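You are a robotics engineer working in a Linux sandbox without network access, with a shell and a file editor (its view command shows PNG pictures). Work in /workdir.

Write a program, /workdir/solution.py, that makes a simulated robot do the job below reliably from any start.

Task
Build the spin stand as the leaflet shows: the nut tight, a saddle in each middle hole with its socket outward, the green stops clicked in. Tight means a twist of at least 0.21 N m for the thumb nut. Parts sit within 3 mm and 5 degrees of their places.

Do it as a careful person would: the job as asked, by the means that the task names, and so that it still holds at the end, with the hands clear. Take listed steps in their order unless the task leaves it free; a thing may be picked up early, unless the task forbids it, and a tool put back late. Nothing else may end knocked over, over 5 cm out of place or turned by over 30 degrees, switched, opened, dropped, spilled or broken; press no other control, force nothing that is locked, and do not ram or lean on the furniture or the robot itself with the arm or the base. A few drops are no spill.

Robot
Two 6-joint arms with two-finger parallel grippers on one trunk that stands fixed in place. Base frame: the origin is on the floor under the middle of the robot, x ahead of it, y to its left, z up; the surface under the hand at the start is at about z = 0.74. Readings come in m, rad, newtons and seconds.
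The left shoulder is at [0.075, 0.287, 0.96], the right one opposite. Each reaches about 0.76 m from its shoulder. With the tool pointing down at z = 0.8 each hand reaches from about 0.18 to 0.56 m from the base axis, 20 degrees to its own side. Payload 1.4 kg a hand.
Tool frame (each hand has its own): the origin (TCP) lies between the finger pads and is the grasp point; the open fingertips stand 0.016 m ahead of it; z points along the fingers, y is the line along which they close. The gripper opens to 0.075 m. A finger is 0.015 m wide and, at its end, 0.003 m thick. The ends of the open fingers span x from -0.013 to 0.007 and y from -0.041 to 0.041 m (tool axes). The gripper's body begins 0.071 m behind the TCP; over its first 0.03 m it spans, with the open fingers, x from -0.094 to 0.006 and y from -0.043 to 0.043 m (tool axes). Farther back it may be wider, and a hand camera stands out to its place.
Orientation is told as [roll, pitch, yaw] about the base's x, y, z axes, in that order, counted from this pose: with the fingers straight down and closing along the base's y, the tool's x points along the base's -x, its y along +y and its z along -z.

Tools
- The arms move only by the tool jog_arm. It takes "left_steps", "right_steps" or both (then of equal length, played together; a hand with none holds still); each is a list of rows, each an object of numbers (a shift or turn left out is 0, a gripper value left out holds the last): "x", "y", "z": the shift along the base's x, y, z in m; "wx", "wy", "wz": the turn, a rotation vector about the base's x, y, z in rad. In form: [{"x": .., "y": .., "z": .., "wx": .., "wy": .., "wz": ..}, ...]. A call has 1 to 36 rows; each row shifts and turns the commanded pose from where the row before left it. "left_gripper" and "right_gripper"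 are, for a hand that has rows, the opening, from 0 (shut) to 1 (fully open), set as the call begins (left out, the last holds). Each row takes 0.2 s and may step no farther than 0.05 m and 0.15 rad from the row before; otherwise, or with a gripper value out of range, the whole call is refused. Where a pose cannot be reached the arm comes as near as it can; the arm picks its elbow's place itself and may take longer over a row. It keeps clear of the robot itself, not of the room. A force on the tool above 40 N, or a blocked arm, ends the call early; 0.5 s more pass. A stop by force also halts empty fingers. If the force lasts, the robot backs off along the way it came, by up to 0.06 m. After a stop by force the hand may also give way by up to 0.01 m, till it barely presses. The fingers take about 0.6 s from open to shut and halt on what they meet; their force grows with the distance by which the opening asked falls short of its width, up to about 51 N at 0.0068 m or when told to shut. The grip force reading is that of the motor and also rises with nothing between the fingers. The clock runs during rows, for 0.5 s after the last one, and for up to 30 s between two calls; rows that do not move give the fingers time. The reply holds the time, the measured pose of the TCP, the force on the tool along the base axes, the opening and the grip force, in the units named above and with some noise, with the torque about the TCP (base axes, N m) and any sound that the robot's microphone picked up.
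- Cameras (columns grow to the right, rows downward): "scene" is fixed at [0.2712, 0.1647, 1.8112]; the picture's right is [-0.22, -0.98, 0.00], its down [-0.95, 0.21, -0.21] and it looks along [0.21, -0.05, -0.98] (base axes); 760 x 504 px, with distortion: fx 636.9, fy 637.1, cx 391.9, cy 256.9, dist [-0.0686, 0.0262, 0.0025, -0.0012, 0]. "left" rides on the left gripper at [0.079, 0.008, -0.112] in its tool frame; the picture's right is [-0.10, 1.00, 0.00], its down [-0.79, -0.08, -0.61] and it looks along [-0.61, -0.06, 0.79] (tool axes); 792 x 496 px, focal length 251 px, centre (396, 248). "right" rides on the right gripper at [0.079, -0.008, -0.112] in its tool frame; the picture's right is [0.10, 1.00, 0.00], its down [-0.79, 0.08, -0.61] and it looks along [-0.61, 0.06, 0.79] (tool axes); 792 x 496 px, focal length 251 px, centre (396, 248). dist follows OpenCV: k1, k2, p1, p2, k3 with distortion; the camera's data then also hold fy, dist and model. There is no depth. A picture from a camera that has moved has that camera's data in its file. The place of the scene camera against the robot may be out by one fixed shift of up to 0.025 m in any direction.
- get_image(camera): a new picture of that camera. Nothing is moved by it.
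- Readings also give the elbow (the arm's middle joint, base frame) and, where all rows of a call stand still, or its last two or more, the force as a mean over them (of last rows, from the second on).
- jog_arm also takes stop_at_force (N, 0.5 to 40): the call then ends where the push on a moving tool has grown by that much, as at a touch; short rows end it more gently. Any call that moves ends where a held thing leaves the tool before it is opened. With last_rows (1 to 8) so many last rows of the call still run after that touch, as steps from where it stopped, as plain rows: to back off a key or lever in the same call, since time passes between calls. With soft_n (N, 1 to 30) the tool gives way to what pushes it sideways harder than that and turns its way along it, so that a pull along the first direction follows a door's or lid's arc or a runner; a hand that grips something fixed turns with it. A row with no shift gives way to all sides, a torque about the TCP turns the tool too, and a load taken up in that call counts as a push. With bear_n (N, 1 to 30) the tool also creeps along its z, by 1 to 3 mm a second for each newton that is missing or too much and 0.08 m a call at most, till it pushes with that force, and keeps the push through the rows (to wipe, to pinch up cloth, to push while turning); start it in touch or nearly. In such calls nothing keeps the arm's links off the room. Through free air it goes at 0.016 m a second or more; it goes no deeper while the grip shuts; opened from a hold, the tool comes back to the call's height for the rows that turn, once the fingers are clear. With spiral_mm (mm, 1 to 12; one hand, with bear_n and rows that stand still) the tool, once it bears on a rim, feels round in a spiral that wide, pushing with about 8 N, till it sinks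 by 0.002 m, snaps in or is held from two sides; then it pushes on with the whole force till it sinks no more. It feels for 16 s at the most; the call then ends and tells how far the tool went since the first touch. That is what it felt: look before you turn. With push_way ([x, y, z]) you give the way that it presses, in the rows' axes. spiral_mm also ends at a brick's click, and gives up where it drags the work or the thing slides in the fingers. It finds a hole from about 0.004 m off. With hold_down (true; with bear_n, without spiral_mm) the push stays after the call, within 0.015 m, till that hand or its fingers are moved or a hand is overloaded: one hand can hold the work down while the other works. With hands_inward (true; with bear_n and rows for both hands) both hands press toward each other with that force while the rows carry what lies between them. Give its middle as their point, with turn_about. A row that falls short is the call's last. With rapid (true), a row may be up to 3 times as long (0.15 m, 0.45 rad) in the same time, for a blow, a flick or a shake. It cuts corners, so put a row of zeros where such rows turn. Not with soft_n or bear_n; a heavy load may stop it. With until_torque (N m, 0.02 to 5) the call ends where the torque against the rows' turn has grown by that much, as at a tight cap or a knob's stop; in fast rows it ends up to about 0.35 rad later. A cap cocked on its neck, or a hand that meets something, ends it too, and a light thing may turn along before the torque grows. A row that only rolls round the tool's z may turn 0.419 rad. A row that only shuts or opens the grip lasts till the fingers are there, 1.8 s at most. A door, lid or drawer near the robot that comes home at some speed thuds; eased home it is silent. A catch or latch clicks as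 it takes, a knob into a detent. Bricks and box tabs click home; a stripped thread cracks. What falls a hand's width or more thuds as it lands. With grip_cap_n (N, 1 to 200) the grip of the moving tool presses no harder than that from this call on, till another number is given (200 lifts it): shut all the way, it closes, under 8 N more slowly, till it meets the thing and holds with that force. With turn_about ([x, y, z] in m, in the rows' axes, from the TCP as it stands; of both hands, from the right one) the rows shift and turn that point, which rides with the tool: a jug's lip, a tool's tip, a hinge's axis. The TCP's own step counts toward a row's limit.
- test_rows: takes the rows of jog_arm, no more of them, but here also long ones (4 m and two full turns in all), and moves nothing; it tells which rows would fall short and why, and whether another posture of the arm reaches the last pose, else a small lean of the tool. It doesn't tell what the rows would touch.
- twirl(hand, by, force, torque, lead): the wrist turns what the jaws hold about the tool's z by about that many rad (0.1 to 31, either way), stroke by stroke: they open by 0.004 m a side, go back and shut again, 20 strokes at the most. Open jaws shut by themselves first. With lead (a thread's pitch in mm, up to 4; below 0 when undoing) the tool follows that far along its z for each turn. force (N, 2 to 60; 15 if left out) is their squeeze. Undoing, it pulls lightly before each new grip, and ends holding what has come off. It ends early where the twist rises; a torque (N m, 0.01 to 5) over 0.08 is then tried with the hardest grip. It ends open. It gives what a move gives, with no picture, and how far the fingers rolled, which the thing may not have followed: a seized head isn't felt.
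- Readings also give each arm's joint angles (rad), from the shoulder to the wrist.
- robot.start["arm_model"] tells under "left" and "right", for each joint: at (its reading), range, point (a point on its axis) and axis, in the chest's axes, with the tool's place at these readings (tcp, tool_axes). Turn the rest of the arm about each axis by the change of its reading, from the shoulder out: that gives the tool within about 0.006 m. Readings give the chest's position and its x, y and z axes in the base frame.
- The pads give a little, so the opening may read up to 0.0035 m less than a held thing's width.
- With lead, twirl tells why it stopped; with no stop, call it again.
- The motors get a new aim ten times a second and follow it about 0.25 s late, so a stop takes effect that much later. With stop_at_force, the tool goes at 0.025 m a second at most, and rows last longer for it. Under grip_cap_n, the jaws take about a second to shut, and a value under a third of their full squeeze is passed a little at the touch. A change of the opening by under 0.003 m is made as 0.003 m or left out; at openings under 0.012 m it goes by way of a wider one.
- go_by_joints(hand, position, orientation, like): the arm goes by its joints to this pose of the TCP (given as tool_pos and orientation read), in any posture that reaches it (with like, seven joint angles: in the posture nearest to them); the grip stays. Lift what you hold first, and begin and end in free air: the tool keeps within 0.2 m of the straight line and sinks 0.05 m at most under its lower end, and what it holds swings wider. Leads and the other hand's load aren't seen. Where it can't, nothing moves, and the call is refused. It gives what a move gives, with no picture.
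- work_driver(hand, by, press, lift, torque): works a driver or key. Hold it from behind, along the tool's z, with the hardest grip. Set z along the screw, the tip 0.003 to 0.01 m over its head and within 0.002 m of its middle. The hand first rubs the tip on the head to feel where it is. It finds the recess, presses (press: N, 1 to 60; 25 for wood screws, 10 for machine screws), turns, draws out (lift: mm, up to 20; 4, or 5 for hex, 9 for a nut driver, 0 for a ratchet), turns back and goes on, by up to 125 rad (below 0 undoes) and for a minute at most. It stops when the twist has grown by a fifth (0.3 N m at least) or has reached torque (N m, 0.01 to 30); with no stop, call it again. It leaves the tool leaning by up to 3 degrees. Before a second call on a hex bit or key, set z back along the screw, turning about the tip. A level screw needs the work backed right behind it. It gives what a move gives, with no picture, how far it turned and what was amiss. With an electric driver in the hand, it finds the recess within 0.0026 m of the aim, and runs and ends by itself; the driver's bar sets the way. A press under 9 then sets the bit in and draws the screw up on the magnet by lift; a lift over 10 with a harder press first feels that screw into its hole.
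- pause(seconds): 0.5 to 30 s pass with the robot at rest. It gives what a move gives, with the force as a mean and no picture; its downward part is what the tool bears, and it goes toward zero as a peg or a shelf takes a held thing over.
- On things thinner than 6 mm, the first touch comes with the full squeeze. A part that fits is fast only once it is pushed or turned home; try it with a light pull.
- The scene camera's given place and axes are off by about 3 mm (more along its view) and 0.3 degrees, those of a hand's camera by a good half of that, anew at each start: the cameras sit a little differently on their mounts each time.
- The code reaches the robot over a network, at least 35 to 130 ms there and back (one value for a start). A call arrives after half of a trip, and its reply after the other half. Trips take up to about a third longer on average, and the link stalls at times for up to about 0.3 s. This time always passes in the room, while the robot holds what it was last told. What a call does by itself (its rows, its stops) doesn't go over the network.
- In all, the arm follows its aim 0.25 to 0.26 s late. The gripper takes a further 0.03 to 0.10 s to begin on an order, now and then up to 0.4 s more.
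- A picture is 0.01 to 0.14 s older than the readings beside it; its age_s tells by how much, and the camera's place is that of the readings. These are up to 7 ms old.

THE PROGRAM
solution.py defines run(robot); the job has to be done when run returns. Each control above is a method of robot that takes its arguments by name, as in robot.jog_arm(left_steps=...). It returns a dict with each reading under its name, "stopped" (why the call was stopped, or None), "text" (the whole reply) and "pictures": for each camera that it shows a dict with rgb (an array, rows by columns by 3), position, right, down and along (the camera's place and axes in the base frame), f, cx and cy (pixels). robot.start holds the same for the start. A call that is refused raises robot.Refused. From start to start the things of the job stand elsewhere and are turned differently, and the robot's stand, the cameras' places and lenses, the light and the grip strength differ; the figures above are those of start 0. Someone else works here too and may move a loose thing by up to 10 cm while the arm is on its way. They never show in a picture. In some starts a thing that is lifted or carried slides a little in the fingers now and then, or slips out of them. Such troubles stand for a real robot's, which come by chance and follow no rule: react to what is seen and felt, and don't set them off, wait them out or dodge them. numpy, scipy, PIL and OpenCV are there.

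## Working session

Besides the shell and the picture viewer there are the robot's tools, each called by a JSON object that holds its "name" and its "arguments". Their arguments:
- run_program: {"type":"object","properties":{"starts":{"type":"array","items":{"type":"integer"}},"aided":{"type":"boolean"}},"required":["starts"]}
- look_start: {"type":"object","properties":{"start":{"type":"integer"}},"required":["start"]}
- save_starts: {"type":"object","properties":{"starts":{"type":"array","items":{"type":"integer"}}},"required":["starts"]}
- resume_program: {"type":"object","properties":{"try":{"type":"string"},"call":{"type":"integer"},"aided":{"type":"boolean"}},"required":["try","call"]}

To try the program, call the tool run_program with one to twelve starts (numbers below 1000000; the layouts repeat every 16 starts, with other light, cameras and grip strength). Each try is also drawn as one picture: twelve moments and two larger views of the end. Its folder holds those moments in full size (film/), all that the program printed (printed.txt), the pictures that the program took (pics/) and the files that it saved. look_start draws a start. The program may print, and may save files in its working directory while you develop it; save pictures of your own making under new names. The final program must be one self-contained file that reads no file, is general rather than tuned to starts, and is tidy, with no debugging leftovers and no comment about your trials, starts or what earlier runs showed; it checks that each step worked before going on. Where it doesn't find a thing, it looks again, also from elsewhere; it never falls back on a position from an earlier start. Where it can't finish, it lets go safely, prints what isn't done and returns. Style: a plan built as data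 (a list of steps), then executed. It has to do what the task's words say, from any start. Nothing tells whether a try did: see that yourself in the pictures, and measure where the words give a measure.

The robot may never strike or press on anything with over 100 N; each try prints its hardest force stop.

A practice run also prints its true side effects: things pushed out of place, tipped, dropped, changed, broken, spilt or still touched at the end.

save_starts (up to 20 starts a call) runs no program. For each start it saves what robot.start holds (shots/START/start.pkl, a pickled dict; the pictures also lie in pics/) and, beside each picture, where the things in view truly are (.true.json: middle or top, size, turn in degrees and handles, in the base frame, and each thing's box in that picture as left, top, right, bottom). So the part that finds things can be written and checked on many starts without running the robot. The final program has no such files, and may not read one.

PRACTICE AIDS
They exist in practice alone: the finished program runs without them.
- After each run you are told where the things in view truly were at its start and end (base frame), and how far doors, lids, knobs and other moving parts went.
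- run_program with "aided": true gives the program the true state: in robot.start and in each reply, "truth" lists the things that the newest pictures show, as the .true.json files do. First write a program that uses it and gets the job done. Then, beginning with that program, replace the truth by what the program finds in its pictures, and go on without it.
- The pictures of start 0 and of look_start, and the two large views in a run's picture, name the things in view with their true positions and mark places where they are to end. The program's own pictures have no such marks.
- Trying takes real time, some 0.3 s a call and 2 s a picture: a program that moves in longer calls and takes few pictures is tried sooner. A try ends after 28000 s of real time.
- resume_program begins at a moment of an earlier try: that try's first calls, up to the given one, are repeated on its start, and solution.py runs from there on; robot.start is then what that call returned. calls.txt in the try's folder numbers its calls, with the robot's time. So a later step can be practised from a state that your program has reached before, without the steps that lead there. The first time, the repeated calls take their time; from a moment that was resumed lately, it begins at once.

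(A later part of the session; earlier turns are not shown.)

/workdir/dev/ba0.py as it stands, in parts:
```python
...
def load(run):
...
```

```bash
cd /workdir/runs/006*; cat jit.txt | sed 's/None//; s/  */ /g'
```

```text
go 5.5 [-1.6 -2.3 0.3] [0.1 0.5 0.4] [-7.8 0.6 -0.6] 
A fast 7.0 [-1.5 -1.1 1.3] [0.1 0.5 0.5] [ 1.4 -0.7 1.9] 
A fast 8.5 [-3.1 -1. -0.6] [0.1 0.8 0.4] [3.7 0.4 1.2] 
A fast 9.9 [-3. -0.6 0. ] [0.1 0.8 0.4] [ 3.1 -0.9 0.5] 
A fast 11.4 [-3.6 -0.7 -0.6] [0.1 0.9 0.3] [ 4.7 -0.2 1.8] 
A fast 12.8 [-2.5 -0.6 0.5] [0.1 0.7 0.4] [3.5 0.2 0.6] 
C slow 16.1 [-0.5 -0.2 2.6] [0.1 0.2 0.3] [ 1.3 -0.2 2.2] 
C slow 19.3 [-1. -0. 2.] [0.1 0.3 0.4] [ 1.5 -0.5 1.5] 
C slow 22.6 [-1.4 0. 1.8] [0.1 0.5 0.4] [-7.7 0.2 -1.1] 
C slow 25.8 [-0.7 0. 1.7] [0.2 0.2 0.4] [ 1.2 -0.1 2. ] 
C slow 29.1 [-1.2 -0.2 1.5] [0.2 0.4 0.3] [2.3 0.5 1.6] 
C slower 35.3 [-1.2 -0.5 1.6] [0.2 0.4 0.3] [3. 0.4 2.1] 
C slower 41.6 [-0.8 0.1 1.5] [0.1 0.3 0.4] [2.2 0.7 2.1] 
C slower 47.8 [-1.4 -0.3 1.3] [0.2 0.5 0.3] [-3.8 0.3 -0.1] 
B stop 49.8 [-1.4 0.3 2.3] [0.2 0.5 0.4] [ 1.1 -0.2 1.3] 
B stop 51.7 [-2.4 0.3 0. ] [0.2 0.7 0.4] [ 2.9 -0.2 0.3] 
B stop 53.6 [-2.5 0.3 1. ] [0.2 0.7 0.4] [ 4. -0.7 1.4] 
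D side 57.1 [-1.2 0.6 1.8] [ 0.3 0.3 -0.2] [2.8 0.5 1.6] 
D side 60.5 [-1. 0.6 1.5] [ 0.3 0.3 -0.2] [1.7 1. 0.9] 
D side 64.1 [-1.5 1.2 0.4] [ 0.3 0.5 -0.2] [ 1.8 -0.2 1.4] 
D side 67.6 [-1.7 0.7 0.4] [ 0.4 0.6 -0.3] [4.3 0.2 1.5] 
y+.5 68.4 [-1.4 0.2 0.3] [ 0.4 0.5 -0.3] [4. 0. 1.4] 
y+.5 69.3 [-1.5 -0.3 0.3] [ 0.3 0.5 -0.3] [3.2 0.6 0.5] 
y+.5 70.1 [-1.5 -0.8 0.2] [ 0.3 0.5 -0.3] [3.2 0.5 1.6] 
y+.5 71.0 [-1.5 -0.3 0.2] [ 0.3 0.5 -0.1] [-3.3 0.1 -0.2] 
y+.5 71.8 [-1.6 0. 0.1] [ 0.3 0.5 -0. ] [-5.3 0.1 -0.8] 
y+.5 72.7 [-1.5 -0.4 0.1] [ 0.3 0.5 -0. ] [-4.5 -0.4 -0.3] 
y+.5 73.5 [-1.3 -0.2 0.3] [ 0.3 0.5 -0. ] [-5.8 -1.2 -1.2] 
y+.5 74.4 [-1.2 -0.6 0.4] [ 0.3 0.5 -0. ] [-5.5 -0.5 -1.6] 
y-.5 75.2 [-1.2 -0.1 0.4] [ 0.3 0.5 -0. ] [-5.1 0.2 -1.3] 
y-.5 76.1 [-1.2 0. 0.2] [ 0.3 0.5 -0. ] [2.7 0.4 1.6] 
y-.5 76.9 [-1.2 0.5 0.1] [ 0.3 0.3 -0. ] [ 2.8 -0.6 1.6] 
y-.5 77.8 [-1.2 0.8 0.2] [ 0.3 0.3 -0. ] [ 1.2 -0.8 0.4] 
y-.5 78.6 [-1.4 0.4 0. ] [ 0.3 0.3 -0.2] [-4.2 -0.4 -0.9] 
y-.5 79.5 [-1.4 0.9 0. ] [ 0.3 0.3 -0.2] [-3.6 -0.2 0.1] 
y-.5 80.4 [-1.1 0.4 0.3] [ 0.3 0.3 -0.2] [-5.5 0.5 -2.1] 
y-.5 81.3 [-1.1 0.9 0.4] [ 0.3 0.3 -0.2] [-5.3 -0.1 -0.5] 
x+.5 82.2 [-1.5 0.9 0.4] [ 0.3 0.3 -0.2] [-4.7 0.2 -1.1] 
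x+.5 83.0 [-0.3 1.1 1.7] [ 0.3 0.1 -0.2] [-9.1 0.5 -1.3] 
x+.5 83.9 [-0.8 1.1 1.7] [ 0.3 0.1 -0.2] [-7.7 -0.7 -1. ] 
x+.5 84.7 [-1.3 1.1 1.7] [ 0.3 0.1 -0.2] [-6.7 0.6 -1.4] 
x+.5 85.6 [0.2 0.8 1.6] [ 0.3 -0.2 -0.2] [-8.5 -0.1 -0.7] 
x+.5 86.5 [1.2 0.5 1.9] [ 0.3 -0.3 -0.3] [-9.1 -0.8 -1.7] 
x+.5 87.3 [0.7 0.5 1.9] [ 0.3 -0.3 -0.3] [-7.1 0.4 -1.8] 
x+.5 88.2 [2.1 0.3 2.9] [ 0.3 -0.5 -0.3] [-8.6 0.2 -0.4] 
x-.5 89.0 [2.4 0.5 3. ] [ 0.3 -0.5 -0.3] [-3.1 -0.2 0.6] 
x-.5 89.9 [1.1 0.2 1.3] [ 0.3 -0.1 -0.3] [ 4.2 -0.4 1.3] 
x-.5 90.7 [1.6 0.1 1.2] [ 0.3 -0.1 -0.3] [4.9 0.1 1.5] 
x-.5 91.6 [-0. 0.6 -1.2] [ 0.3 0.3 -0.3] [ 5.7 -0.6 0.2] 
x-.5 92.5 [ 0.4 0.5 -1.2] [ 0.3 0.3 -0.3] [5.6 0.6 1. ] 
x-.5 93.3 [-1.2 0.6 -2.1] [ 0.3 0.7 -0.3] [ 7.2 -0.7 -0.6] 
x-.5 94.2 [-1.2 0.5 -2.6] [ 0.3 0.9 -0.2] [9.2 0.6 0.1] 
x-.5 95.0 [-1. 0.5 -2.5] [ 0.3 0.7 -0.2] [8.7 0.3 0.4] 
tiny 95.9 [-1.1 0.4 -2.4] [ 0.3 0.7 -0.2] [8.8 1. 0.4] 
tiny 96.8 [-1.1 0.4 -2.4] [ 0.3 0.7 -0.2] [7.5 0.2 0.9] 
tiny 97.7 [-1.1 0.4 -2.4] [ 0.3 0.7 -0.2] [7.4 0.2 0.6] 
tiny 98.5 [-1.1 0.4 -2.3] [ 0.3 0.7 -0.2] [7.3 0.4 0.8] 
tiny 99.3 [-1.1 0.3 -2.3] [ 0.3 0.7 -0.2] [ 7.3 -0.1 0.4] 
tiny 100.2 [-1.1 0.3 -2.4] [ 0.3 0.7 -0.2] [ 6.1 0.3 -0.3] 
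tiny 101.0 [-1.2 0.3 -2.3] [ 0.3 0.7 -0.2] [7.1 0.6 0.3] 
tiny 101.9 [-1.2 0.3 -2.3] [ 0.3 0.7 -0.2] [ 6.3 0. -0.2] 
go 103.2 [-4.4 -0.1 -3.4] [ 0.1 1.3 -0.2] [ 7.1 0.8 -1.5] 
A fast 104.6 [-3.1 -0.4 0. ] [ 0.2 0.5 -0.2] [1.8 0.7 1.1] 
A fast 106.1 [-2.1 -0. 2.3] [ 0.1 0.3 -0.2] [-0.1 0.3 1.9] 
A fast 107.6 [-3.2 -0.3 1.2] [ 0.1 0.4 -0.2] [-0.2 0.9 2.5] 
A fast 109.0 [-3.7 -0.1 0.8] [ 0.1 0.5 -0.2] [1.1 0.5 1. ] 
A fast 110.5 [-2.1 0.1 2.1] [ 0.1 0.3 -0.2] [-0.2 0.6 3. ] 
C slow 113.7 [-1.5 0.1 2.5] [ 0.1 0.1 -0.2] [-2.5 0.2 2.5] 
C slow 116.9 [-1.5 0.3 2.2] [ 0.2 0.2 -0.1] [-2.1 1.5 1.5] 
C slow 120.2 [-1.4 -0.3 2.3] [ 0.1 0.2 -0.2] [0.3 0.1 2.7] 
C slow 123.4 [-1.6 -0. 1.5] [ 0.2 0.3 -0.2] [ 1.4 -1. 2.6] 
C slow 126.7 [-1.2 0.6 2.1] [ 0.1 0.2 -0.1] [-0.6 0. 2.3] 
C slower 132.9 [-1.5 0.4 1.2] [ 0.2 0.3 -0.1] [-3.2 -0.1 0.3] 
C slower 139.2 [-2.3 0.2 0.1] [ 0.2 0.4 -0.1] [2.4 0.1 0.8] 
C slower 145.4 [-1.3 -0.6 1.5] [ 0.2 0.3 -0.2] [0.7 0.5 1.9] 
B stop 147.4 [-2.2 -0.2 1.2] [ 0.1 0.4 -0.2] [ 1.5 -0.3 1.2] 
B stop 149.3 [-2.1 1. 0.8] [ 0.1 0.4 -0.1] [ 1.7 -0.7 1.4] 
B stop 151.2 [-0.8 -0.1 2.4] [ 0.1 0.3 -0.2] [-1.3 0. 1.6] 
D side 154.7 [-1.1 0.4 1.8] [ 0.1 0.2 -0.2] [1.6 0. 1.7] 
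D side 158.2 [-0.7 0.5 1.6] [ 0.1 0.2 -0.2] [ 0.1 -0.1 3. ] 
D side 161.7 [-2.1 -0. 0.5] [ 0.1 0.4 -0.2] [2.8 0.2 2. ] 
D side 165.2 [-0.7 1. 2.1] [ 0.2 0.2 -0.2] [ 0.2 -0. 3. ] 
y+.5 166.0 [-0.6 0.3 2. ] [ 0.2 0.2 -0.2] [-1.1 0.2 1.8] 
y+.5 166.9 [-0.6 -0.2 1.9] [ 0.2 0.2 -0.2] [-2.1 0.7 1. ] 
y+.5 167.7 [-0.7 -0. 1.7] [ 0.2 0.2 -0.1] [0.3 0.6 1.6] 
y+.5 168.6 [-0.7 0.2 1.7] [0.2 0.2 0. ] [ 1.6 -0.1 1.4] 
y+.5 169.4 [-0.8 0.2 1.6] [0.2 0.2 0. ] [ 1.5 -0.6 1.5] 
y+.5 170.3 [-0.8 -0.3 1.5] [0.2 0.2 0. ] [ 0.2 -0.4 2.2] 
y+.5 171.2 [-1. -0.2 1.5] [0.2 0.2 0.2] [ 1.4 -0. 1.8] 
y+.5 172.0 [-1. -0.4 1.4] [0.2 0.2 0.2] [ 2. -0.8 1.6] 
y-.5 172.9 [-1. 0.1 1.3] [0.1 0.3 0.1] [ 0.6 -0.5 1.8] 
y-.5 173.8 [-1.1 0.3 1.2] [0.1 0.3 0.1] [ 0. -0.1 1.9] 
y-.5 174.6 [-1.5 0.1 1.2] [0.1 0.3 0. ] [1. 0.5 1.9] 
y-.5 175.5 [-1.6 0.2 1.1] [0.1 0.3 0. ] [1.5 0.6 1.1] 
y-.5 176.3 [-1.6 0.7 1. ] [0.1 0.3 0. ] [ 1.8 -0.6 1.2] 
y-.5 177.2 [-2.8 0.6 -0.9] [ 0.1 0.5 -0.1] [ 3.9 -0.4 1.1] 
y-.5 178.1 [-2.7 0.4 -0.9] [ 0.2 0.5 -0.2] [-2.9 1. -1.3] 
y-.5 178.9 [-2.5 0.8 -0.8] [ 0.2 0.5 -0.2] [-2.6 0.1 -0.2] 
x+.5 179.8 [-1.6 0.5 0.8] [ 0.2 0.3 -0.2] [-6. -0.1 -0.4] 
x+.5 180.6 [-2. 0.6 0.9] [ 0.2 0.2 -0.2] [-1.2 0.8 1. ] 
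x+.5 181.4 [-1.7 0.1 0.4] [ 0.2 0.2 -0.2] [-7. 0.6 0.3] 
x+.5 182.3 [-1.5 0.2 0.2] [ 0.2 0.2 -0.2] [-6.7 0.6 -0.2] 
x+.5 183.2 [-0.5 0.3 1.3] [ 0.2 -0.1 -0.2] [-6.7 0.2 -0.2] 
x+.5 184.1 [-1. 0.3 1.3] [ 0.2 -0.1 -0.2] [-6.5 0.4 -0.6] 
x+.5 184.9 [-0.4 0.1 1.6] [ 0.2 -0.2 -0.2] [-6.9 0.2 -0.4] 
x+.5 185.8 [1.1 0. 2.2] [ 0.1 -0.3 -0.2] [-7.5 0.6 -0.4] 
x-.5 186.6 [1.6 0.2 2.1] [ 0.2 -0.3 -0.2] [-4.6 -0.4 0.2] 
x-.5 187.4 [ 1.1 -0.2 1.1] [ 0.2 -0.2 -0.3] [2.1 1. 1.3] 
x-.5 188.3 [1.2 0.8 0.7] [ 0.1 -0.1 -0.2] [ 3.5 -1.3 0.1] 
x-.5 189.2 [1.5 0.9 0.6] [ 0.1 -0.1 -0.2] [ 3.2 -0.8 1.7] 
x-.5 190.0 [1.9 0.8 0.5] [ 0.1 -0. -0.2] [3.4 0.1 1. ] 
x-.5 190.9 [-0.4 0.7 -2.3] [ 0.1 0.4 -0.2] [ 7.4 0.2 -0.7] 
x-.5 191.8 [-1. 0.1 -3.1] [ 0.1 0.6 -0.2] [ 7.5 0.5 -1.3] 
x-.5 192.6 [-0.7 0.4 -2.9] [ 0.1 0.6 -0.2] [ 6.6 0.4 -1.2] 
tiny 193.5 [-0.9 0.3 -2.8] [ 0.1 0.6 -0.2] [ 6.9 -0.1 0.3] 
tiny 194.4 [-0.9 0.3 -2.8] [ 0.1 0.6 -0.2] [6.1 0.3 0.1] 
tiny 195.2 [-0.9 0.3 -2.8] [ 0.1 0.6 -0.2] [ 6. 0.4 -0.3] 
tiny 196.1 [-0.9 0.3 -2.8] [ 0.1 0.6 -0.2] [5.4 0.2 0.1] 
tiny 197.0 [-1. 0.3 -2.8] [ 0.1 0.6 -0.2] [ 5.5 -0.3 -0.4] 
tiny 197.8 [-1. 0.3 -2.8] [ 0.1 0.6 -0.2] [ 5.7 -0. -1.4] 
tiny 198.7 [-1. 0.3 -2.8] [ 0.1 0.6 -0.2] [ 5.2 0.8 -0.1] 
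tiny 199.5 [-1. 0.3 -2.8] [ 0.1 0.6 -0.2] [ 5.3 1. -0.4] 
```

```bash
cd /workdir; ls; ls dev runs tmp shots; cat dev/kin0.py dev/v0.py
```

```text
dev
mont.py
pics
runs
shots
solution.py
start0
tmp
dev:
__pycache__
ba0.py
exp0.py
kin0.py
v0.py

runs:
002_start2
003_start0
004_start0
004_start1
004_start12
004_start2
005_start2
006_start2

shots:
0
1
10
11
12
13
14
15
2
3
4
5
6
7
8
9

tmp:
a.png
b.png
ba_004_start0.pkl
ba_004_start1.pkl
ba_004_start12.pkl
ba_004_start2.pkl
leaf0.png
m0.png
m1.png
m2.png
m3.png
t1.py
t2.py
t3.py
t4.py
t5.py
t6.py
t7.py
t8.py
import numpy as np, pickle
from scipy.spatial.transform import Rotation as Rot
R0=np.diag([-1.,1,-1])
def ori(r): return Rot.from_euler('xyz',r).as_matrix()@R0
def rotv(w): return Rot.from_rotvec(w).as_matrix()
def logr(R): return Rot.from_matrix(R).as_rotvec()
IDX=[0,1,3,4,5,6]
class Kin:
    def __init__(s,start,h):
        m=start['arm_model'][h]
        s.at=np.array(m['at'])[IDX]; s.rng=np.array(m['range'])[IDX]
        c=np.array([0,0,0.96])
        s.pt=np.array(m['point'])[IDX]+c; s.ax=np.array(m['axis'])[IDX]; s.ax/=np.linalg.norm(s.ax,axis=1)[:,None]
        s.tcp=np.array(m['tcp'])+c; u,_,v=np.linalg.svd(np.array(m['tool_axes']).T); s.R=u@v
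    def fk(s,q,jac=False):
        R=np.eye(3); t=np.zeros(3); A=[];P=[]
        for i in range(6):
            A.append(R@s.ax[i]); P.append(R@s.pt[i]+t)
            r=rotv(s.ax[i]*(q[i]-s.at[i]))
            t=t+R@(s.pt[i]-r@s.pt[i]); R=R@r
        p=R@s.tcp+t; Rt=R@s.R
        if jac:
            A=np.array(A);P=np.array(P)
            return p,Rt,np.vstack([np.cross(A,p-P).T,A.T])
        return p,Rt
    def ik(s,p,R,q0):
        q=np.array(q0,float)
        for i in range(60):
            pp,RR,J=s.fk(q,True)
            e=np.r_[p-pp,logr(R@RR.T)]
            if np.abs(e).max()<1e-6: return q,True
            dq=np.linalg.solve(J.T@J+1e-5*np.eye(6),J.T@e)
            q=np.clip(q+dq*min(1,0.3/np.abs(dq).max()),s.rng[:,0],s.rng[:,1])
        return q,False
import numpy as np, cv2
def camR(c): 
    R=np.array([c['right'],c['down'],c['along']]).T; u,_,v=np.linalg.svd(R); return u@v
def project(c,P,R=None,t=None):
    R=camR(c) if R is None else R; t=np.array(c['position']) if t is None else t
    X=(np.asarray(P)-t)@R; z=np.maximum(X[...,2],1e-3); x=X[...,0]/z; y=X[...,1]/z
    if 'dist' in c:
        k1,k2,p1,p2,k3=c['dist']; r=x*x+y*y; f=1+k1*r+k2*r*r+k3*r**3
        x,y=x*f+2*p1*x*y+p2*(r+2*x*x),y*f+p1*(r+2*y*y)+2*p2*x*y
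    return np.stack([c['f']*x+c['cx'],c.get('fy',c['f'])*y+c['cy']],-1)
def ortho(c,img,box,res,z=0.74,R=None,t=None):
    xs=np.arange(box[1],box[0],-res); ys=np.arange(box[3],box[2],-res)
    X,Y=np.meshgrid(xs,ys,indexing='ij')
    uv=project(c,np.stack([X,Y,np.full_like(X,z)],-1),R,t).astype(np.float32)
    return cv2.remap(img,uv[...,0],uv[...,1],cv2.INTER_CUBIC)

def rays(c,uv):
    uv=np.asarray(uv,float)
    x=(uv[...,0]-c['cx'])/c['f']; y=(uv[...,1]-c['cy'])/c.get('fy',c['f'])
    if 'dist' in c:
        k1,k2,p1,p2,k3=c['dist']; x0,y0=x,y
        for _ in range(6):
            r=x*x+y*y; f=1+k1*r+k2*r*r+k3*r**3
            x,y=(x0-2*p1*x*y-p2*(r+2*x*x))/f,(y0-p1*(r+2*y*y)-2*p2*x*y)/f
    return np.stack([x,y,np.ones_like(x)],-1)
def onplane(c,uv,z=0.74,R=None,t=None):
    R=camR(c) if R is None else R; t=np.array(c['position']) if t is None else t
    d=rays(c,uv)@R.T
    k=(z-t[2])/np.minimum(d[...,2],-1e-6)
    return t+d*k[...,None]
def chroma(rgb,sig=1.0):
    l=cv2.log(cv2.GaussianBlur(rgb.astype(np.float32),(0,0),sig)+6)
    return l[...,0]-l[...,1], l[...,2]-l[...,1], l[...,1].copy()
def speckles(c,R=None,t=None,dbg=False):
    rgb=c['rgb']; H,W=rgb.shape[:2]
    a,b,l=chroma(rgb,1.0 if 'dist' not in c else 0.8)
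    v,u=np.mgrid[2:H:4,2:W:4]
    P=onplane(c,np.stack([u,v],-1),0.74,R,t)
    zone=(P[...,0]>0.2)&(P[...,0]<0.9)&(np.abs(P[...,1])<0.7)
    sa,sb,sl=a[2::4,2::4],b[2::4,2::4],l[2::4,2::4]
    cand=zone&(sa>0.0)&(sb<-0.1)&(sl>3.6)
    if cand.sum()<200: return np.zeros((0,5))
    m=np.array([np.median(sa[cand]),np.median(sb[cand])])
    for _ in range(3):
        w=cand&(np.hypot(sa-m[0],sb-m[1])<0.10); m=np.array([sa[w].mean(),sb[w].mean()])
    w=((np.hypot(sa-m[0],sb-m[1])<0.13)&(sl>np.median(sl[w])-1.0)).astype(np.float32)
    def smooth(x,w,s): return cv2.GaussianBlur(x*w,(0,0),s)/(cv2.GaussianBlur(w,(0,0),s)+1e-6)
    ba,bb=smooth(sa,w,4),smooth(sb,w,4)
    w=w*(np.hypot(sa-ba,sb-bb)<0.06).astype(np.float32)
    up=lambda x: cv2.resize(x,(W,H),interpolation=cv2.INTER_LINEAR)
    da,db,dl=a-up(smooth(sa,w,3)),b-up(smooth(sb,w,3)),l-up(smooth(sl,w,2))
    cover=up(cv2.GaussianBlur(w,(0,0),3))
    s=np.maximum(np.maximum(db+0.3*da,0.7*db-0.8*da),0)
    noise=1.48*np.median(np.abs(db[2::4,2::4][w>0]))
    thr=max(0.05,4.0*noise)
    bad=(db<-0.13)|(dl<-0.75)|(dl>0.3)|(cover<0.35)
    bad=cv2.dilate(bad.astype(np.uint8),np.ones((5,5),np.uint8))
    s=s-cv2.blur(cv2.morphologyEx(s,cv2.MORPH_OPEN,np.ones((15,15),np.uint8)),(7,7))
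    top=cv2.dilate(s,np.ones((9,9),np.uint8))
    n,lab,st,_=cv2.connectedComponentsWithStats(((s>0.45*top)&(top>thr)).astype(np.uint8),connectivity=4)
    vv,uu=np.nonzero(lab); k=lab[vv,uu]; val=s[vv,uu]
    peak=np.zeros(n,np.float32); np.maximum.at(peak,k,val)
    tops=np.zeros(n,np.float32); np.maximum.at(tops,k,top[vv,uu])
    wt=np.maximum(val-0.45*peak[k],0); S=lambda x: np.bincount(k,x,n)
    sw=S(wt)+1e-9; cu,cv=S(wt*uu)/sw,S(wt*vv)/sw
    size=np.sqrt(np.maximum(S(wt*(uu**2.+vv**2.))/sw-cu**2-cv**2,0))
    hue=np.arctan2(S(wt*da[vv,uu]),S(wt*db[vv,uu]))
    ok=(S(bad[vv,uu].astype(float))==0)&(peak>1.3*thr)&(peak>=tops*0.999)&(st[:,4]>=4)&(st[:,4]<1200)&(st[:,0]>1)&(st[:,1]>1)&(st[:,0]+st[:,2]<W-1)&(st[:,1]+st[:,3]<H-1)
    ok[0]=False
    out=np.stack([cu,cv,size,hue,peak/noise],1)[ok]
    P=onplane(c,out[:,:2],0.74,R,t)
    out=out[(P[:,0]>0.18)&(P[:,0]<0.92)&(np.abs(P[:,1])<0.75)]
    if dbg: return out,s,bad,noise
    return out
```

```bash
cd /workdir; cat dev/exp0.py dev/ba0.py mont.py; cat solution.py; python3 -c "
import json
d=json.load(open('shots/0/pics/000_scene.true.json')) if False else None
" ; ls shots/0 shots/0/pics
```

```text
import sys,time,pickle,os
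sys.path.insert(0,'/workdir/dev')
from kin0 import *
KEYS=['x','y','z','wx','wy','wz']
class Rec:
    def __init__(s,robot): s.r=robot; s.log=[('start',{},robot.start)]; s.start=robot.start; s.last=robot.start
    def __getattr__(s,n):
        def f(**kw):
            t=time.time()
            r=getattr(s.r,n)(**kw); r['_real']=time.time()-t; s.log.append((n,kw,r))
            if 'time' in r: s.last=r
            return r
        return f
    def save(s): pickle.dump(s.log,open('log.pkl','wb'))
class Arm:
    def __init__(s,rec,h):
        s.r=rec; s.h=h; s.k=Kin(rec.start,h); s.p,s.R=s.pose(); s.qc=s.q()
    def pose(s): return np.array(s.r.last[s.h+'_tool_pos']), ori(s.r.last[s.h+'_orientation'])
    def q(s): return np.array(s.r.last[s.h+'_joint angles'])[IDX]
    def goq(s,q,still=1,**kw):
        n=1
        while True:
            P=[(s.p,s.R)]+[s.k.fk(s.qc+(q-s.qc)*(i+1)/n) for i in range(n)]
            rows=[np.r_[b[0]-a[0],logr(b[1]@a[1].T)] for a,b in zip(P,P[1:])]
            if max(np.linalg.norm(r[:3]) for r in rows)<0.045 and max(np.linalg.norm(r[3:]) for r in rows)<0.14: break
            n+=1
        rows=[dict(zip(KEYS,map(float,r))) for r in rows]+[{}]*still
        for i in range(0,len(rows),36):
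            r=s.r.jog_arm(**{s.h+'_steps':rows[i:i+36]},**kw)
        s.p,s.R=P[-1]; s.qc=np.array(q); r['_qc']=s.qc; r['_h']=s.h
        return r
    def go(s,p,R,**kw):
        q,ok=s.k.ik(np.array(p),R,s.qc)
        if not ok: return None
        return s.goq(q,**kw)
import sys,time; sys.path.insert(0,'/workdir/dev')
from kin0 import *
from v0 import *
from scipy.spatial import cKDTree
from scipy.optimize import least_squares
import scipy.sparse as sp
def skew(v): 
    v=np.asarray(v); z=np.zeros(v.shape[:-1]); return np.stack([np.stack([z,-v[...,2],v[...,1]],-1),np.stack([v[...,2],z,-v[...,0]],-1),np.stack([-v[...,1],v[...,0],z],-1)],-2)
def pj(R,t,P):
    X=(P-t)@R; z=X[:,2]; xy=X[:,:2]/z[:,None]
    D=np.zeros((len(P),2,3)); D[:,0,0]=D[:,1,1]=1/z; D[:,:,2]=-xy/z[:,None]
    JP=D@R.T
    return xy,np.concatenate([-JP,JP@skew(P-t)],2),JP[:,:,:2],z
def L3(L): return np.c_[L,np.full(len(L),0.74)]
def register(ray,f,R,t,L,C,N=4000,rng=np.random.default_rng(0)):
    tree=cKDTree(L); Lc=np.linalg.cholesky(C); Ci=np.linalg.inv(C)
    S=rng.standard_normal((N,6))@Lc.T; S[0]=0
    d=ray@R.T
    D=np.einsum('nij,kj->nki',Rot.from_rotvec(S[:,3:]).as_matrix(),d); T=t+S[:,:3]
    k=(0.74-T[:,2:3])/np.minimum(D[...,2],-1e-3)
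    P=T[:,None,:2]+D[...,:2]*k[...,None]
    dist=tree.query(P.reshape(-1,2),distance_upper_bound=0.03)[0].reshape(N,-1)
    sc=np.exp(-0.5*(dist/(0.018*k*np.linalg.norm(ray,axis=1)))**2).sum(1)
    best=None
    for i in np.argsort(-sc)[:25]:
        x=S[i].copy()
        for sig in (6,5,4,3,2,1.5,1.2,1.2):
            xy,J,_,z=pj(rotv(x[3:])@R,t+x[:3],L3(L)); v=np.nonzero(z>0.03)[0]
            dd,j=cKDTree(xy[v]).query(ray[:,:2]); j=v[j]; dd*=f
            w=1/(1+(dd/sig)**2)**2*(f/sig)**2
            H=np.einsum('n,nia,nib->ab',w,J[j],J[j])+Ci
            x+=np.linalg.solve(H,np.einsum('n,nia,ni->a',w,J[j],ray[:,:2]-xy[j])-Ci@x)
        s=np.exp(-0.5*(dd/1.5)**2).sum()-0.1*x@Ci@x
        if best is None or s>best[0]: best=(s,x,(dd<2.5).sum())
    x=best[1]
    return rotv(x[3:])@R,t+x[:3],best[2]
def load(run):
    log=pickle.load(open(f'/workdir/runs/{run}/log.pkl','rb')); st=log[0][2]
    K={h:Kin(st,h) for h in ['left','right']}; V=[]; last=st; prevq={}; dq={}
    for n,kw,r in log[1:]:
        if n!='get_image':
            last=r
            if '_h' in r: dq[r['_h']]=r['_qc']-prevq.get(r['_h'],r['_qc']); prevq[r['_h']]=r['_qc']
            continue
        h=kw['camera']; c=r['pictures'][h]; B=speckles(c)
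        v=dict(h=h,B=B,ray=rays(c,B[:,:2]),f=c['f'],R0=camR(c),t0=np.array(c['position']))
        if h!='scene':
            c0=st['pictures'][h]; q0=K[h].at; p0,Rs=K[h].fk(q0); Rtc=Rs.T@camR(c0); off=Rs.T@(c0['position']-p0)
            Rt=v['R0']@Rtc.T; pt=v['t0']-Rt@off
            v['q']=K[h].ik(pt,Rt,np.array(last[h+'_joint angles'])[IDX])[0]; v['Rtc']=Rtc; v['off']=off; v['dq']=dq.get(h); v['qc']=prevq.get(h); v['F']=np.r_[last[h+'_force'],last[h+'_torque']]
        v['R'],v['t']=v['R0'],v['t0']; V.append(v)
    return K,V
def plane(v):
    d=v['ray']@v['R'].T; k=(0.74-v['t'][2])/np.minimum(d[:,2],-1e-3); return v['t'][:2]+d[:,:2]*k[:,None],k
def bundle(V,L,gate,iters=4):
    for it in range(iters):
        rows=[];cols=[];vals=[];res=[];m=0; nv=len(V); cnt=np.zeros(len(L)); allr=[]
        for i,v in enumerate(V):
            xy,J,JL,z=pj(v['R'],v['t'],L3(L)); vis=np.nonzero(z>0.03)[0]
            dd,j=cKDTree(xy[vis]).query(v['ray'][:,:2]); j=vis[j]; dd*=v['f']
            sig=0.35+0.1*v['B'][:,2]
            ok=dd<gate*sig; v['n']=ok.sum(); v['un']=~ok; v['rms']=np.sqrt(np.mean(dd[ok]**2)) if ok.any() else 9
            w=(v['f']/sig/np.sqrt(1+(dd/sig/1.5)**2))[ok]; j=j[ok]; np.add.at(cnt,j,1); n=len(j)
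            r=(v['ray'][ok,:2]-xy[j])*w[:,None]
            A=np.concatenate([J[j],JL[j]],2)*w[:,None,None]; v['H']=np.einsum('nia,nib->ab',A[...,:6],A[...,:6])
            cc=np.concatenate([np.tile(6*i+np.arange(6),(n,1)),6*nv+2*j[:,None]+np.arange(2)],1)
            rows.append(np.repeat(m+np.arange(2*n),8)); cols.append(np.repeat(cc,2,0).ravel()); vals.append(A.ravel()); res.append(r.ravel()); m+=2*n
            pw=1/np.array([.003,.003,.004,.005,.005,.005]) if v['h']=='scene' else 1/np.array([.05,.05,.05,.3,.3,.3])
            rows.append(m+np.arange(6)); cols.append(6*i+np.arange(6)); vals.append(pw); res.append(pw*np.r_[v['t0']-v['t'],logr(v['R0']@v['R'].T)]); m+=6
        A=sp.csr_matrix((np.concatenate(vals),(np.concatenate(rows),np.concatenate(cols))),(m,6*nv+2*len(L)))
        H=(A.T@A).toarray(); H[np.diag_indices_from(H)]+=1
        x=np.linalg.solve(H,A.T@np.concatenate(res))
        for i,v in enumerate(V): v['t']=v['t']+x[6*i:6*i+3]; v['R']=rotv(x[6*i+3:6*i+6])@v['R']
        L=L+x[6*nv:].reshape(-1,2)
    return L,cnt
def solve(run):
    K,V=load(run); L=plane(V[0])[0]
    for v in V[1:]:
        J=K[v['h']].fk(v['q'],True); Jc=J[2].copy(); Jc[:3]-=skew(v['t0']-J[0])@Jc[3:]
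        C=Jc@np.diag(np.array([.015,.015,.02,.04,.04,.04])**2)@Jc.T+np.diag([.004]*3+[.005]*3)**2
        v['R'],v['t'],v['n']=register(v['ray'],v['f'],v['R0'],v['t0'],L,C,3000)
    print([v['n'] for v in V[1:]])
    V=[V[0]]+[v for v in V[1:] if v['n']>=7]
    for rep in range(3):
        L,cnt=bundle(V,L,6); L=L[cnt>=2]
        P=np.vstack([plane(v)[0][v['un']&(plane(v)[1]<0.3)] for v in V[1:]]); tr=cKDTree(P); used=np.zeros(len(P),bool); new=[]
        for i in range(len(P)):
            nb=[k for k in tr.query_ball_point(P[i],0.0015) if not used[k]]
            if len(nb)>=3: used[nb]=True; new.append(P[nb].mean(0))
        if new: L=np.vstack([L,new])
    L,cnt=bundle(V,L,4,6)
    print(run,len(L),[v['n'] for v in V],np.round([v['rms'] for v in V],2))
    pickle.dump((K,V,L),open(f'/workdir/tmp/ba_{run}.pkl','wb'))
if __name__=='__main__':
    for r in sys.argv[1:]: solve(r)
import sys,cv2,numpy as np
def mont(files,out,cols=2,crop=None,s=1,rot=False):
    ims=[]
    for f in files:
        im=cv2.imread(f) if isinstance(f,str) else f
        if crop: im=im[crop[1]:crop[3],crop[0]:crop[2]]
        if rot: im=im[::-1,::-1]
        if s!=1: im=cv2.resize(im,None,fx=s,fy=s,interpolation=cv2.INTER_CUBIC if s>1 else cv2.INTER_AREA)
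        im=im.copy()
        if isinstance(f,str): cv2.putText(im,f.split('/')[-1],(4,14),0,0.5,(0,255,255),1)
        ims.append(im)
    h=max(i.shape[0] for i in ims); w=max(i.shape[1] for i in ims)
    rows=(len(ims)+cols-1)//cols
    o=np.zeros((rows*h,cols*w,3),np.uint8)
    for k,i in enumerate(ims): o[k//cols*h:k//cols*h+i.shape[0],k%cols*w:k%cols*w+i.shape[1]]=i
    cv2.imwrite(out,o)
if __name__=='__main__':
    import argparse
    a=argparse.ArgumentParser(); a.add_argument('f',nargs='+'); a.add_argument('-o',default='/workdir/tmp/o.png'); a.add_argument('-c',type=int,default=2); a.add_argument('-s',type=float,default=1); a.add_argument('-r',action='store_true'); a.add_argument('--crop',type=int,nargs=4)
    a=a.parse_args(); mont(a.f,a.o,a.c,a.crop,a.s,a.r)
import sys; sys.path.insert(0,'/workdir/dev')
from exp0 import *
np.set_printoptions(precision=1,suppress=True,linewidth=200)
def run(robot):
    rec=Rec(robot); L,R=Arm(rec,'left'),Arm(rec,'right')
    L.go([0.25,0.45,0.98],ori([0,0,0]))
    out=open('jit.txt','w')
    Rz=rotv([0,0,0.6])
    def rep(tag,A=R):
        p,Rr=A.pose(); print(tag,rec.last['time'],Rz.T@(p-A.p)*1000,np.degrees(Rz.T@logr(Rr@A.R.T)).round(2),Rz.T@rec.last[A.h+'_force'],rec.last['stopped'],file=out)
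    def rows(ds,**kw):
        rec.jog_arm(right_steps=[dict(x=float(d[0]),y=float(d[1]),z=float(d[2])) for d in ds],**kw); R.p=R.p+np.sum(ds,0)
    Z=np.array([0,0,1e-3]); X=Rz[:,0]*1e-3; Y=Rz[:,1]*1e-3
    for P,pitch in (([0.47,-0.02,0.89],-0.35),([0.47,-0.02,0.89],-0.55)):
        R.go(P,ori([0,pitch,0.6])); rep('go')
        for i in range(5): rows([Z*10,Z*0,Z*0,-Z*10]); rep('A fast')
        for i in range(5): rows([Z*10,Z*0,Z*0]+[-Z]*10); rep('C slow')
        for i in range(3): rows([Z*10,Z*0,Z*0]+[-Z*0.4]*25); rep('C slower')
        for i in range(3): rows([Z*10]); rows([-Z*10],stop_at_force=20); rep('B stop')
        for i in range(4): rows([Z*10+Y*6,Z*0,-Y*6,Z*0]+[-Z]*10); rep('D side')
        for i in range(8): rows([Y*0.5]); rep('y+.5')
        for i in range(8): rows([-Y*0.5]); rep('y-.5')
        for i in range(8): rows([X*0.5]); rep('x+.5')
        for i in range(8): rows([-X*0.5]); rep('x-.5')
        for i in range(8): rows([Z*0.01]); rep('tiny')
    rec.save()
shots/0:
pics
start.pkl

shots/0/pics:
000_left.json
000_left.png
000_left.true.json
000_right.json
000_right.png
000_right.true.json
000_scene.json
000_scene.png
000_scene.true.json
```

View /workdir/start0/pics/000_scene.png

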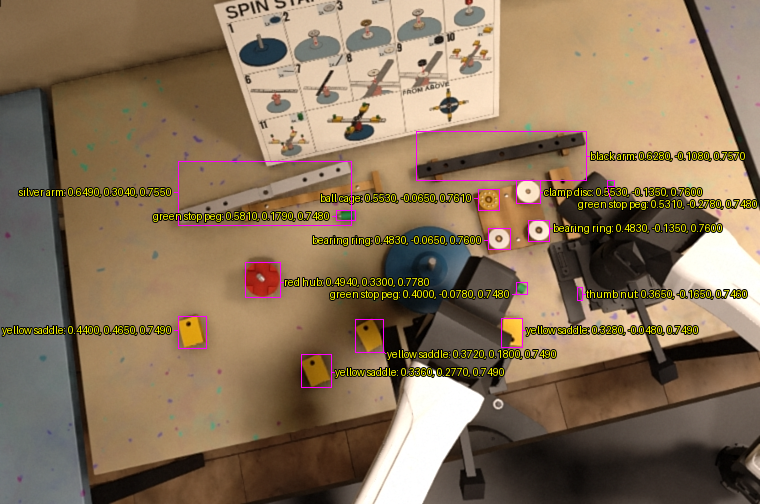

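```bash
cd /workdir; ls runs/003_start0/pics runs/005_start2/pics | head -150; python3 -c "
import json
d=json.load(open('shots/0/pics/000_scene.true.json'))
print(json.dumps(d)[:5000])
"
```

```text
runs/003_start0/pics:
000_left.json
000_left.png
000_right.json
000_right.png
000_scene.json
000_scene.png
004_scene.json
004_scene.png
006_right.json
006_right.png
008_right.json
008_right.png
011_right.json
011_right.png
013_right.json
013_right.png
015_right.json
015_right.png
018_right.json
018_right.png
020_right.json
020_right.png
022_right.json
022_right.png
025_right.json
025_right.png
027_right.json
027_right.png
029_right.json
029_right.png
031_right.json
031_right.png
035_left.json
035_left.png
037_left.json
037_left.png
040_left.json
040_left.png
042_left.json
042_left.png
044_left.json
044_left.png
047_left.json
047_left.png

runs/005_start2/pics:
000_left.json
000_left.png
000_right.json
000_right.png
000_scene.json
000_scene.png
003_scene.json
003_scene.png
066_right.json
066_right.png
068_right.json
068_right.png
070_right.json
070_right.png
073_right.json
073_right.png
078_right.json
078_right.png
079_left.json
079_left.png
081_right.json
081_right.png
082_left.json
082_left.png
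085_right.json
085_right.png
086_left.json
086_left.png
088_right.json
088_right.png
089_left.json
089_left.png
090_scene.json
090_scene.png
092_right.json
092_right.png
095_right.json
095_right.png
099_right.json
099_right.png
101_right.json
101_right.png
103_right.json
103_right.png
{"time_s": 0.0, "things": [{"name": "bearing ring", "centre": [0.483, -0.065, 0.76], "size": [0.036, 0.036, 0.004], "yaw": -90.0, "tilt": 0, "foot_top_z": [0.758, 0.762], "box": [488, 228, 510, 249]}, {"name": "ball cage", "centre": [0.553, -0.065, 0.761], "size": [0.036, 0.036, 0.006], "yaw": -90.0, "tilt": 0, "foot_top_z": [0.758, 0.764], "box": [478, 189, 499, 210]}, {"name": "bearing ring", "centre": [0.483, -0.135, 0.76], "size": [0.036, 0.036, 0.004], "yaw": -90.0, "tilt": 0, "foot_top_z": [0.758, 0.762], "box": [528, 220, 549, 241]}, {"name": "red hub", "centre": [0.494, 0.33, 0.778], "size": [0.056, 0.056, 0.077], "yaw": 166.0, "tilt": 0, "foot_top_z": [0.74, 0.817], "box": [245, 262, 280, 297]}, {"name": "silver arm", "centre": [0.649, 0.304, 0.755], "size": [0.3, 0.022, 0.01], "yaw": 96.0, "tilt": 4, "foot_top_z": [0.74, 0.77], "box": [178, 161, 351, 225]}, {"name": "black arm", "centre": [0.628, -0.108, 0.757], "size": [0.3, 0.022, 0.01], "yaw": -90.0, "tilt": 0, "foot_top_z": [0.752, 0.762], "box": [416, 131, 586, 180]}, {"name": "clamp disc", "centre": [0.553, -0.135, 0.76], "size": [0.04, 0.04, 0.004], "yaw": -90.0, "tilt": 0, "foot_top_z": [0.758, 0.762], "box": [516, 180, 540, 203]}, {"name": "yellow saddle", "centre": [0.328, -0.048, 0.749], "size": [0.044, 0.032, 0.019], "yaw": 163.0, "tilt": 0, "foot_top_z": [0.74, 0.759], "box": [501, 318, 522, 347]}, {"name": "yellow saddle", "centre": [0.336, 0.277, 0.749], "size": [0.044, 0.032, 0.019], "yaw": 12.0, "tilt": 0, "foot_top_z":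 [0.74, 0.759], "box": [301, 354, 331, 387]}, {"name": "yellow saddle", "centre": [0.372, 0.18, 0.749], "size": [0.044, 0.032, 0.019], "yaw": 16.0, "tilt": 0, "foot_top_z": [0.74, 0.759], "box": [355, 319, 383, 352]}, {"name": "yellow saddle", "centre": [0.44, 0.465, 0.749], "size": [0.044, 0.032, 0.019], "yaw": 5.0, "tilt": 0, "foot_top_z": [0.74, 0.759], "box": [178, 316, 206, 348]}, {"name": "thumb nut", "centre": [0.365, -0.165, 0.746], "size": [0.032, 0.032, 0.013], "yaw": 49.0, "tilt": 0, "foot_top_z": [0.74, 0.753], "box": [577, 287, 582, 300]}, {"name": "green stop peg", "centre": [0.581, 0.179, 0.748], "size": [0.016, 0.016, 0.03], "yaw": 82.0, "tilt": 90, "foot_top_z": [0.74, 0.756], "box": [336, 210, 355, 220]}, {"name": "green stop peg", "centre": [0.4, -0.078, 0.748], "size": [0.016, 0.016, 0.03], "yaw": 47.0, "tilt": 90, "foot_top_z": [0.74, 0.756], "box": [516, 282, 527, 294]}, {"name": "green stop peg", "centre": [0.446, -0.287, 0.748], "size": [0.016, 0.016, 0.03], "yaw": 71.0, "tilt": 90, "foot_top_z": [0.74, 0.756]}, {"name": "green stop peg", "centre": [0.531, -0.278, 0.748], "size": [0.016, 0.016, 0.03], "yaw": 154.0, "tilt": 90, "foot_top_z": [0.74, 0.756], "box": [607, 180, 614, 186]}]}
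```

```bash
cd /workdir; python3 mont.py runs/003_start0/pics/{006,008,011,013,015,018}_right.png -o tmp/a.png -c 2 -r; python3 mont.py runs/003_start0/pics/{020,022}_right.png runs/003_start0/pics/{035,037,040,042}_left.png -o tmp/b.png -c 2 -r; python3 mont.py runs/005_start2/pics/{092,099,101,103}_right.png -o tmp/m0.png -c 2 -r
```

```text
(no output)
```

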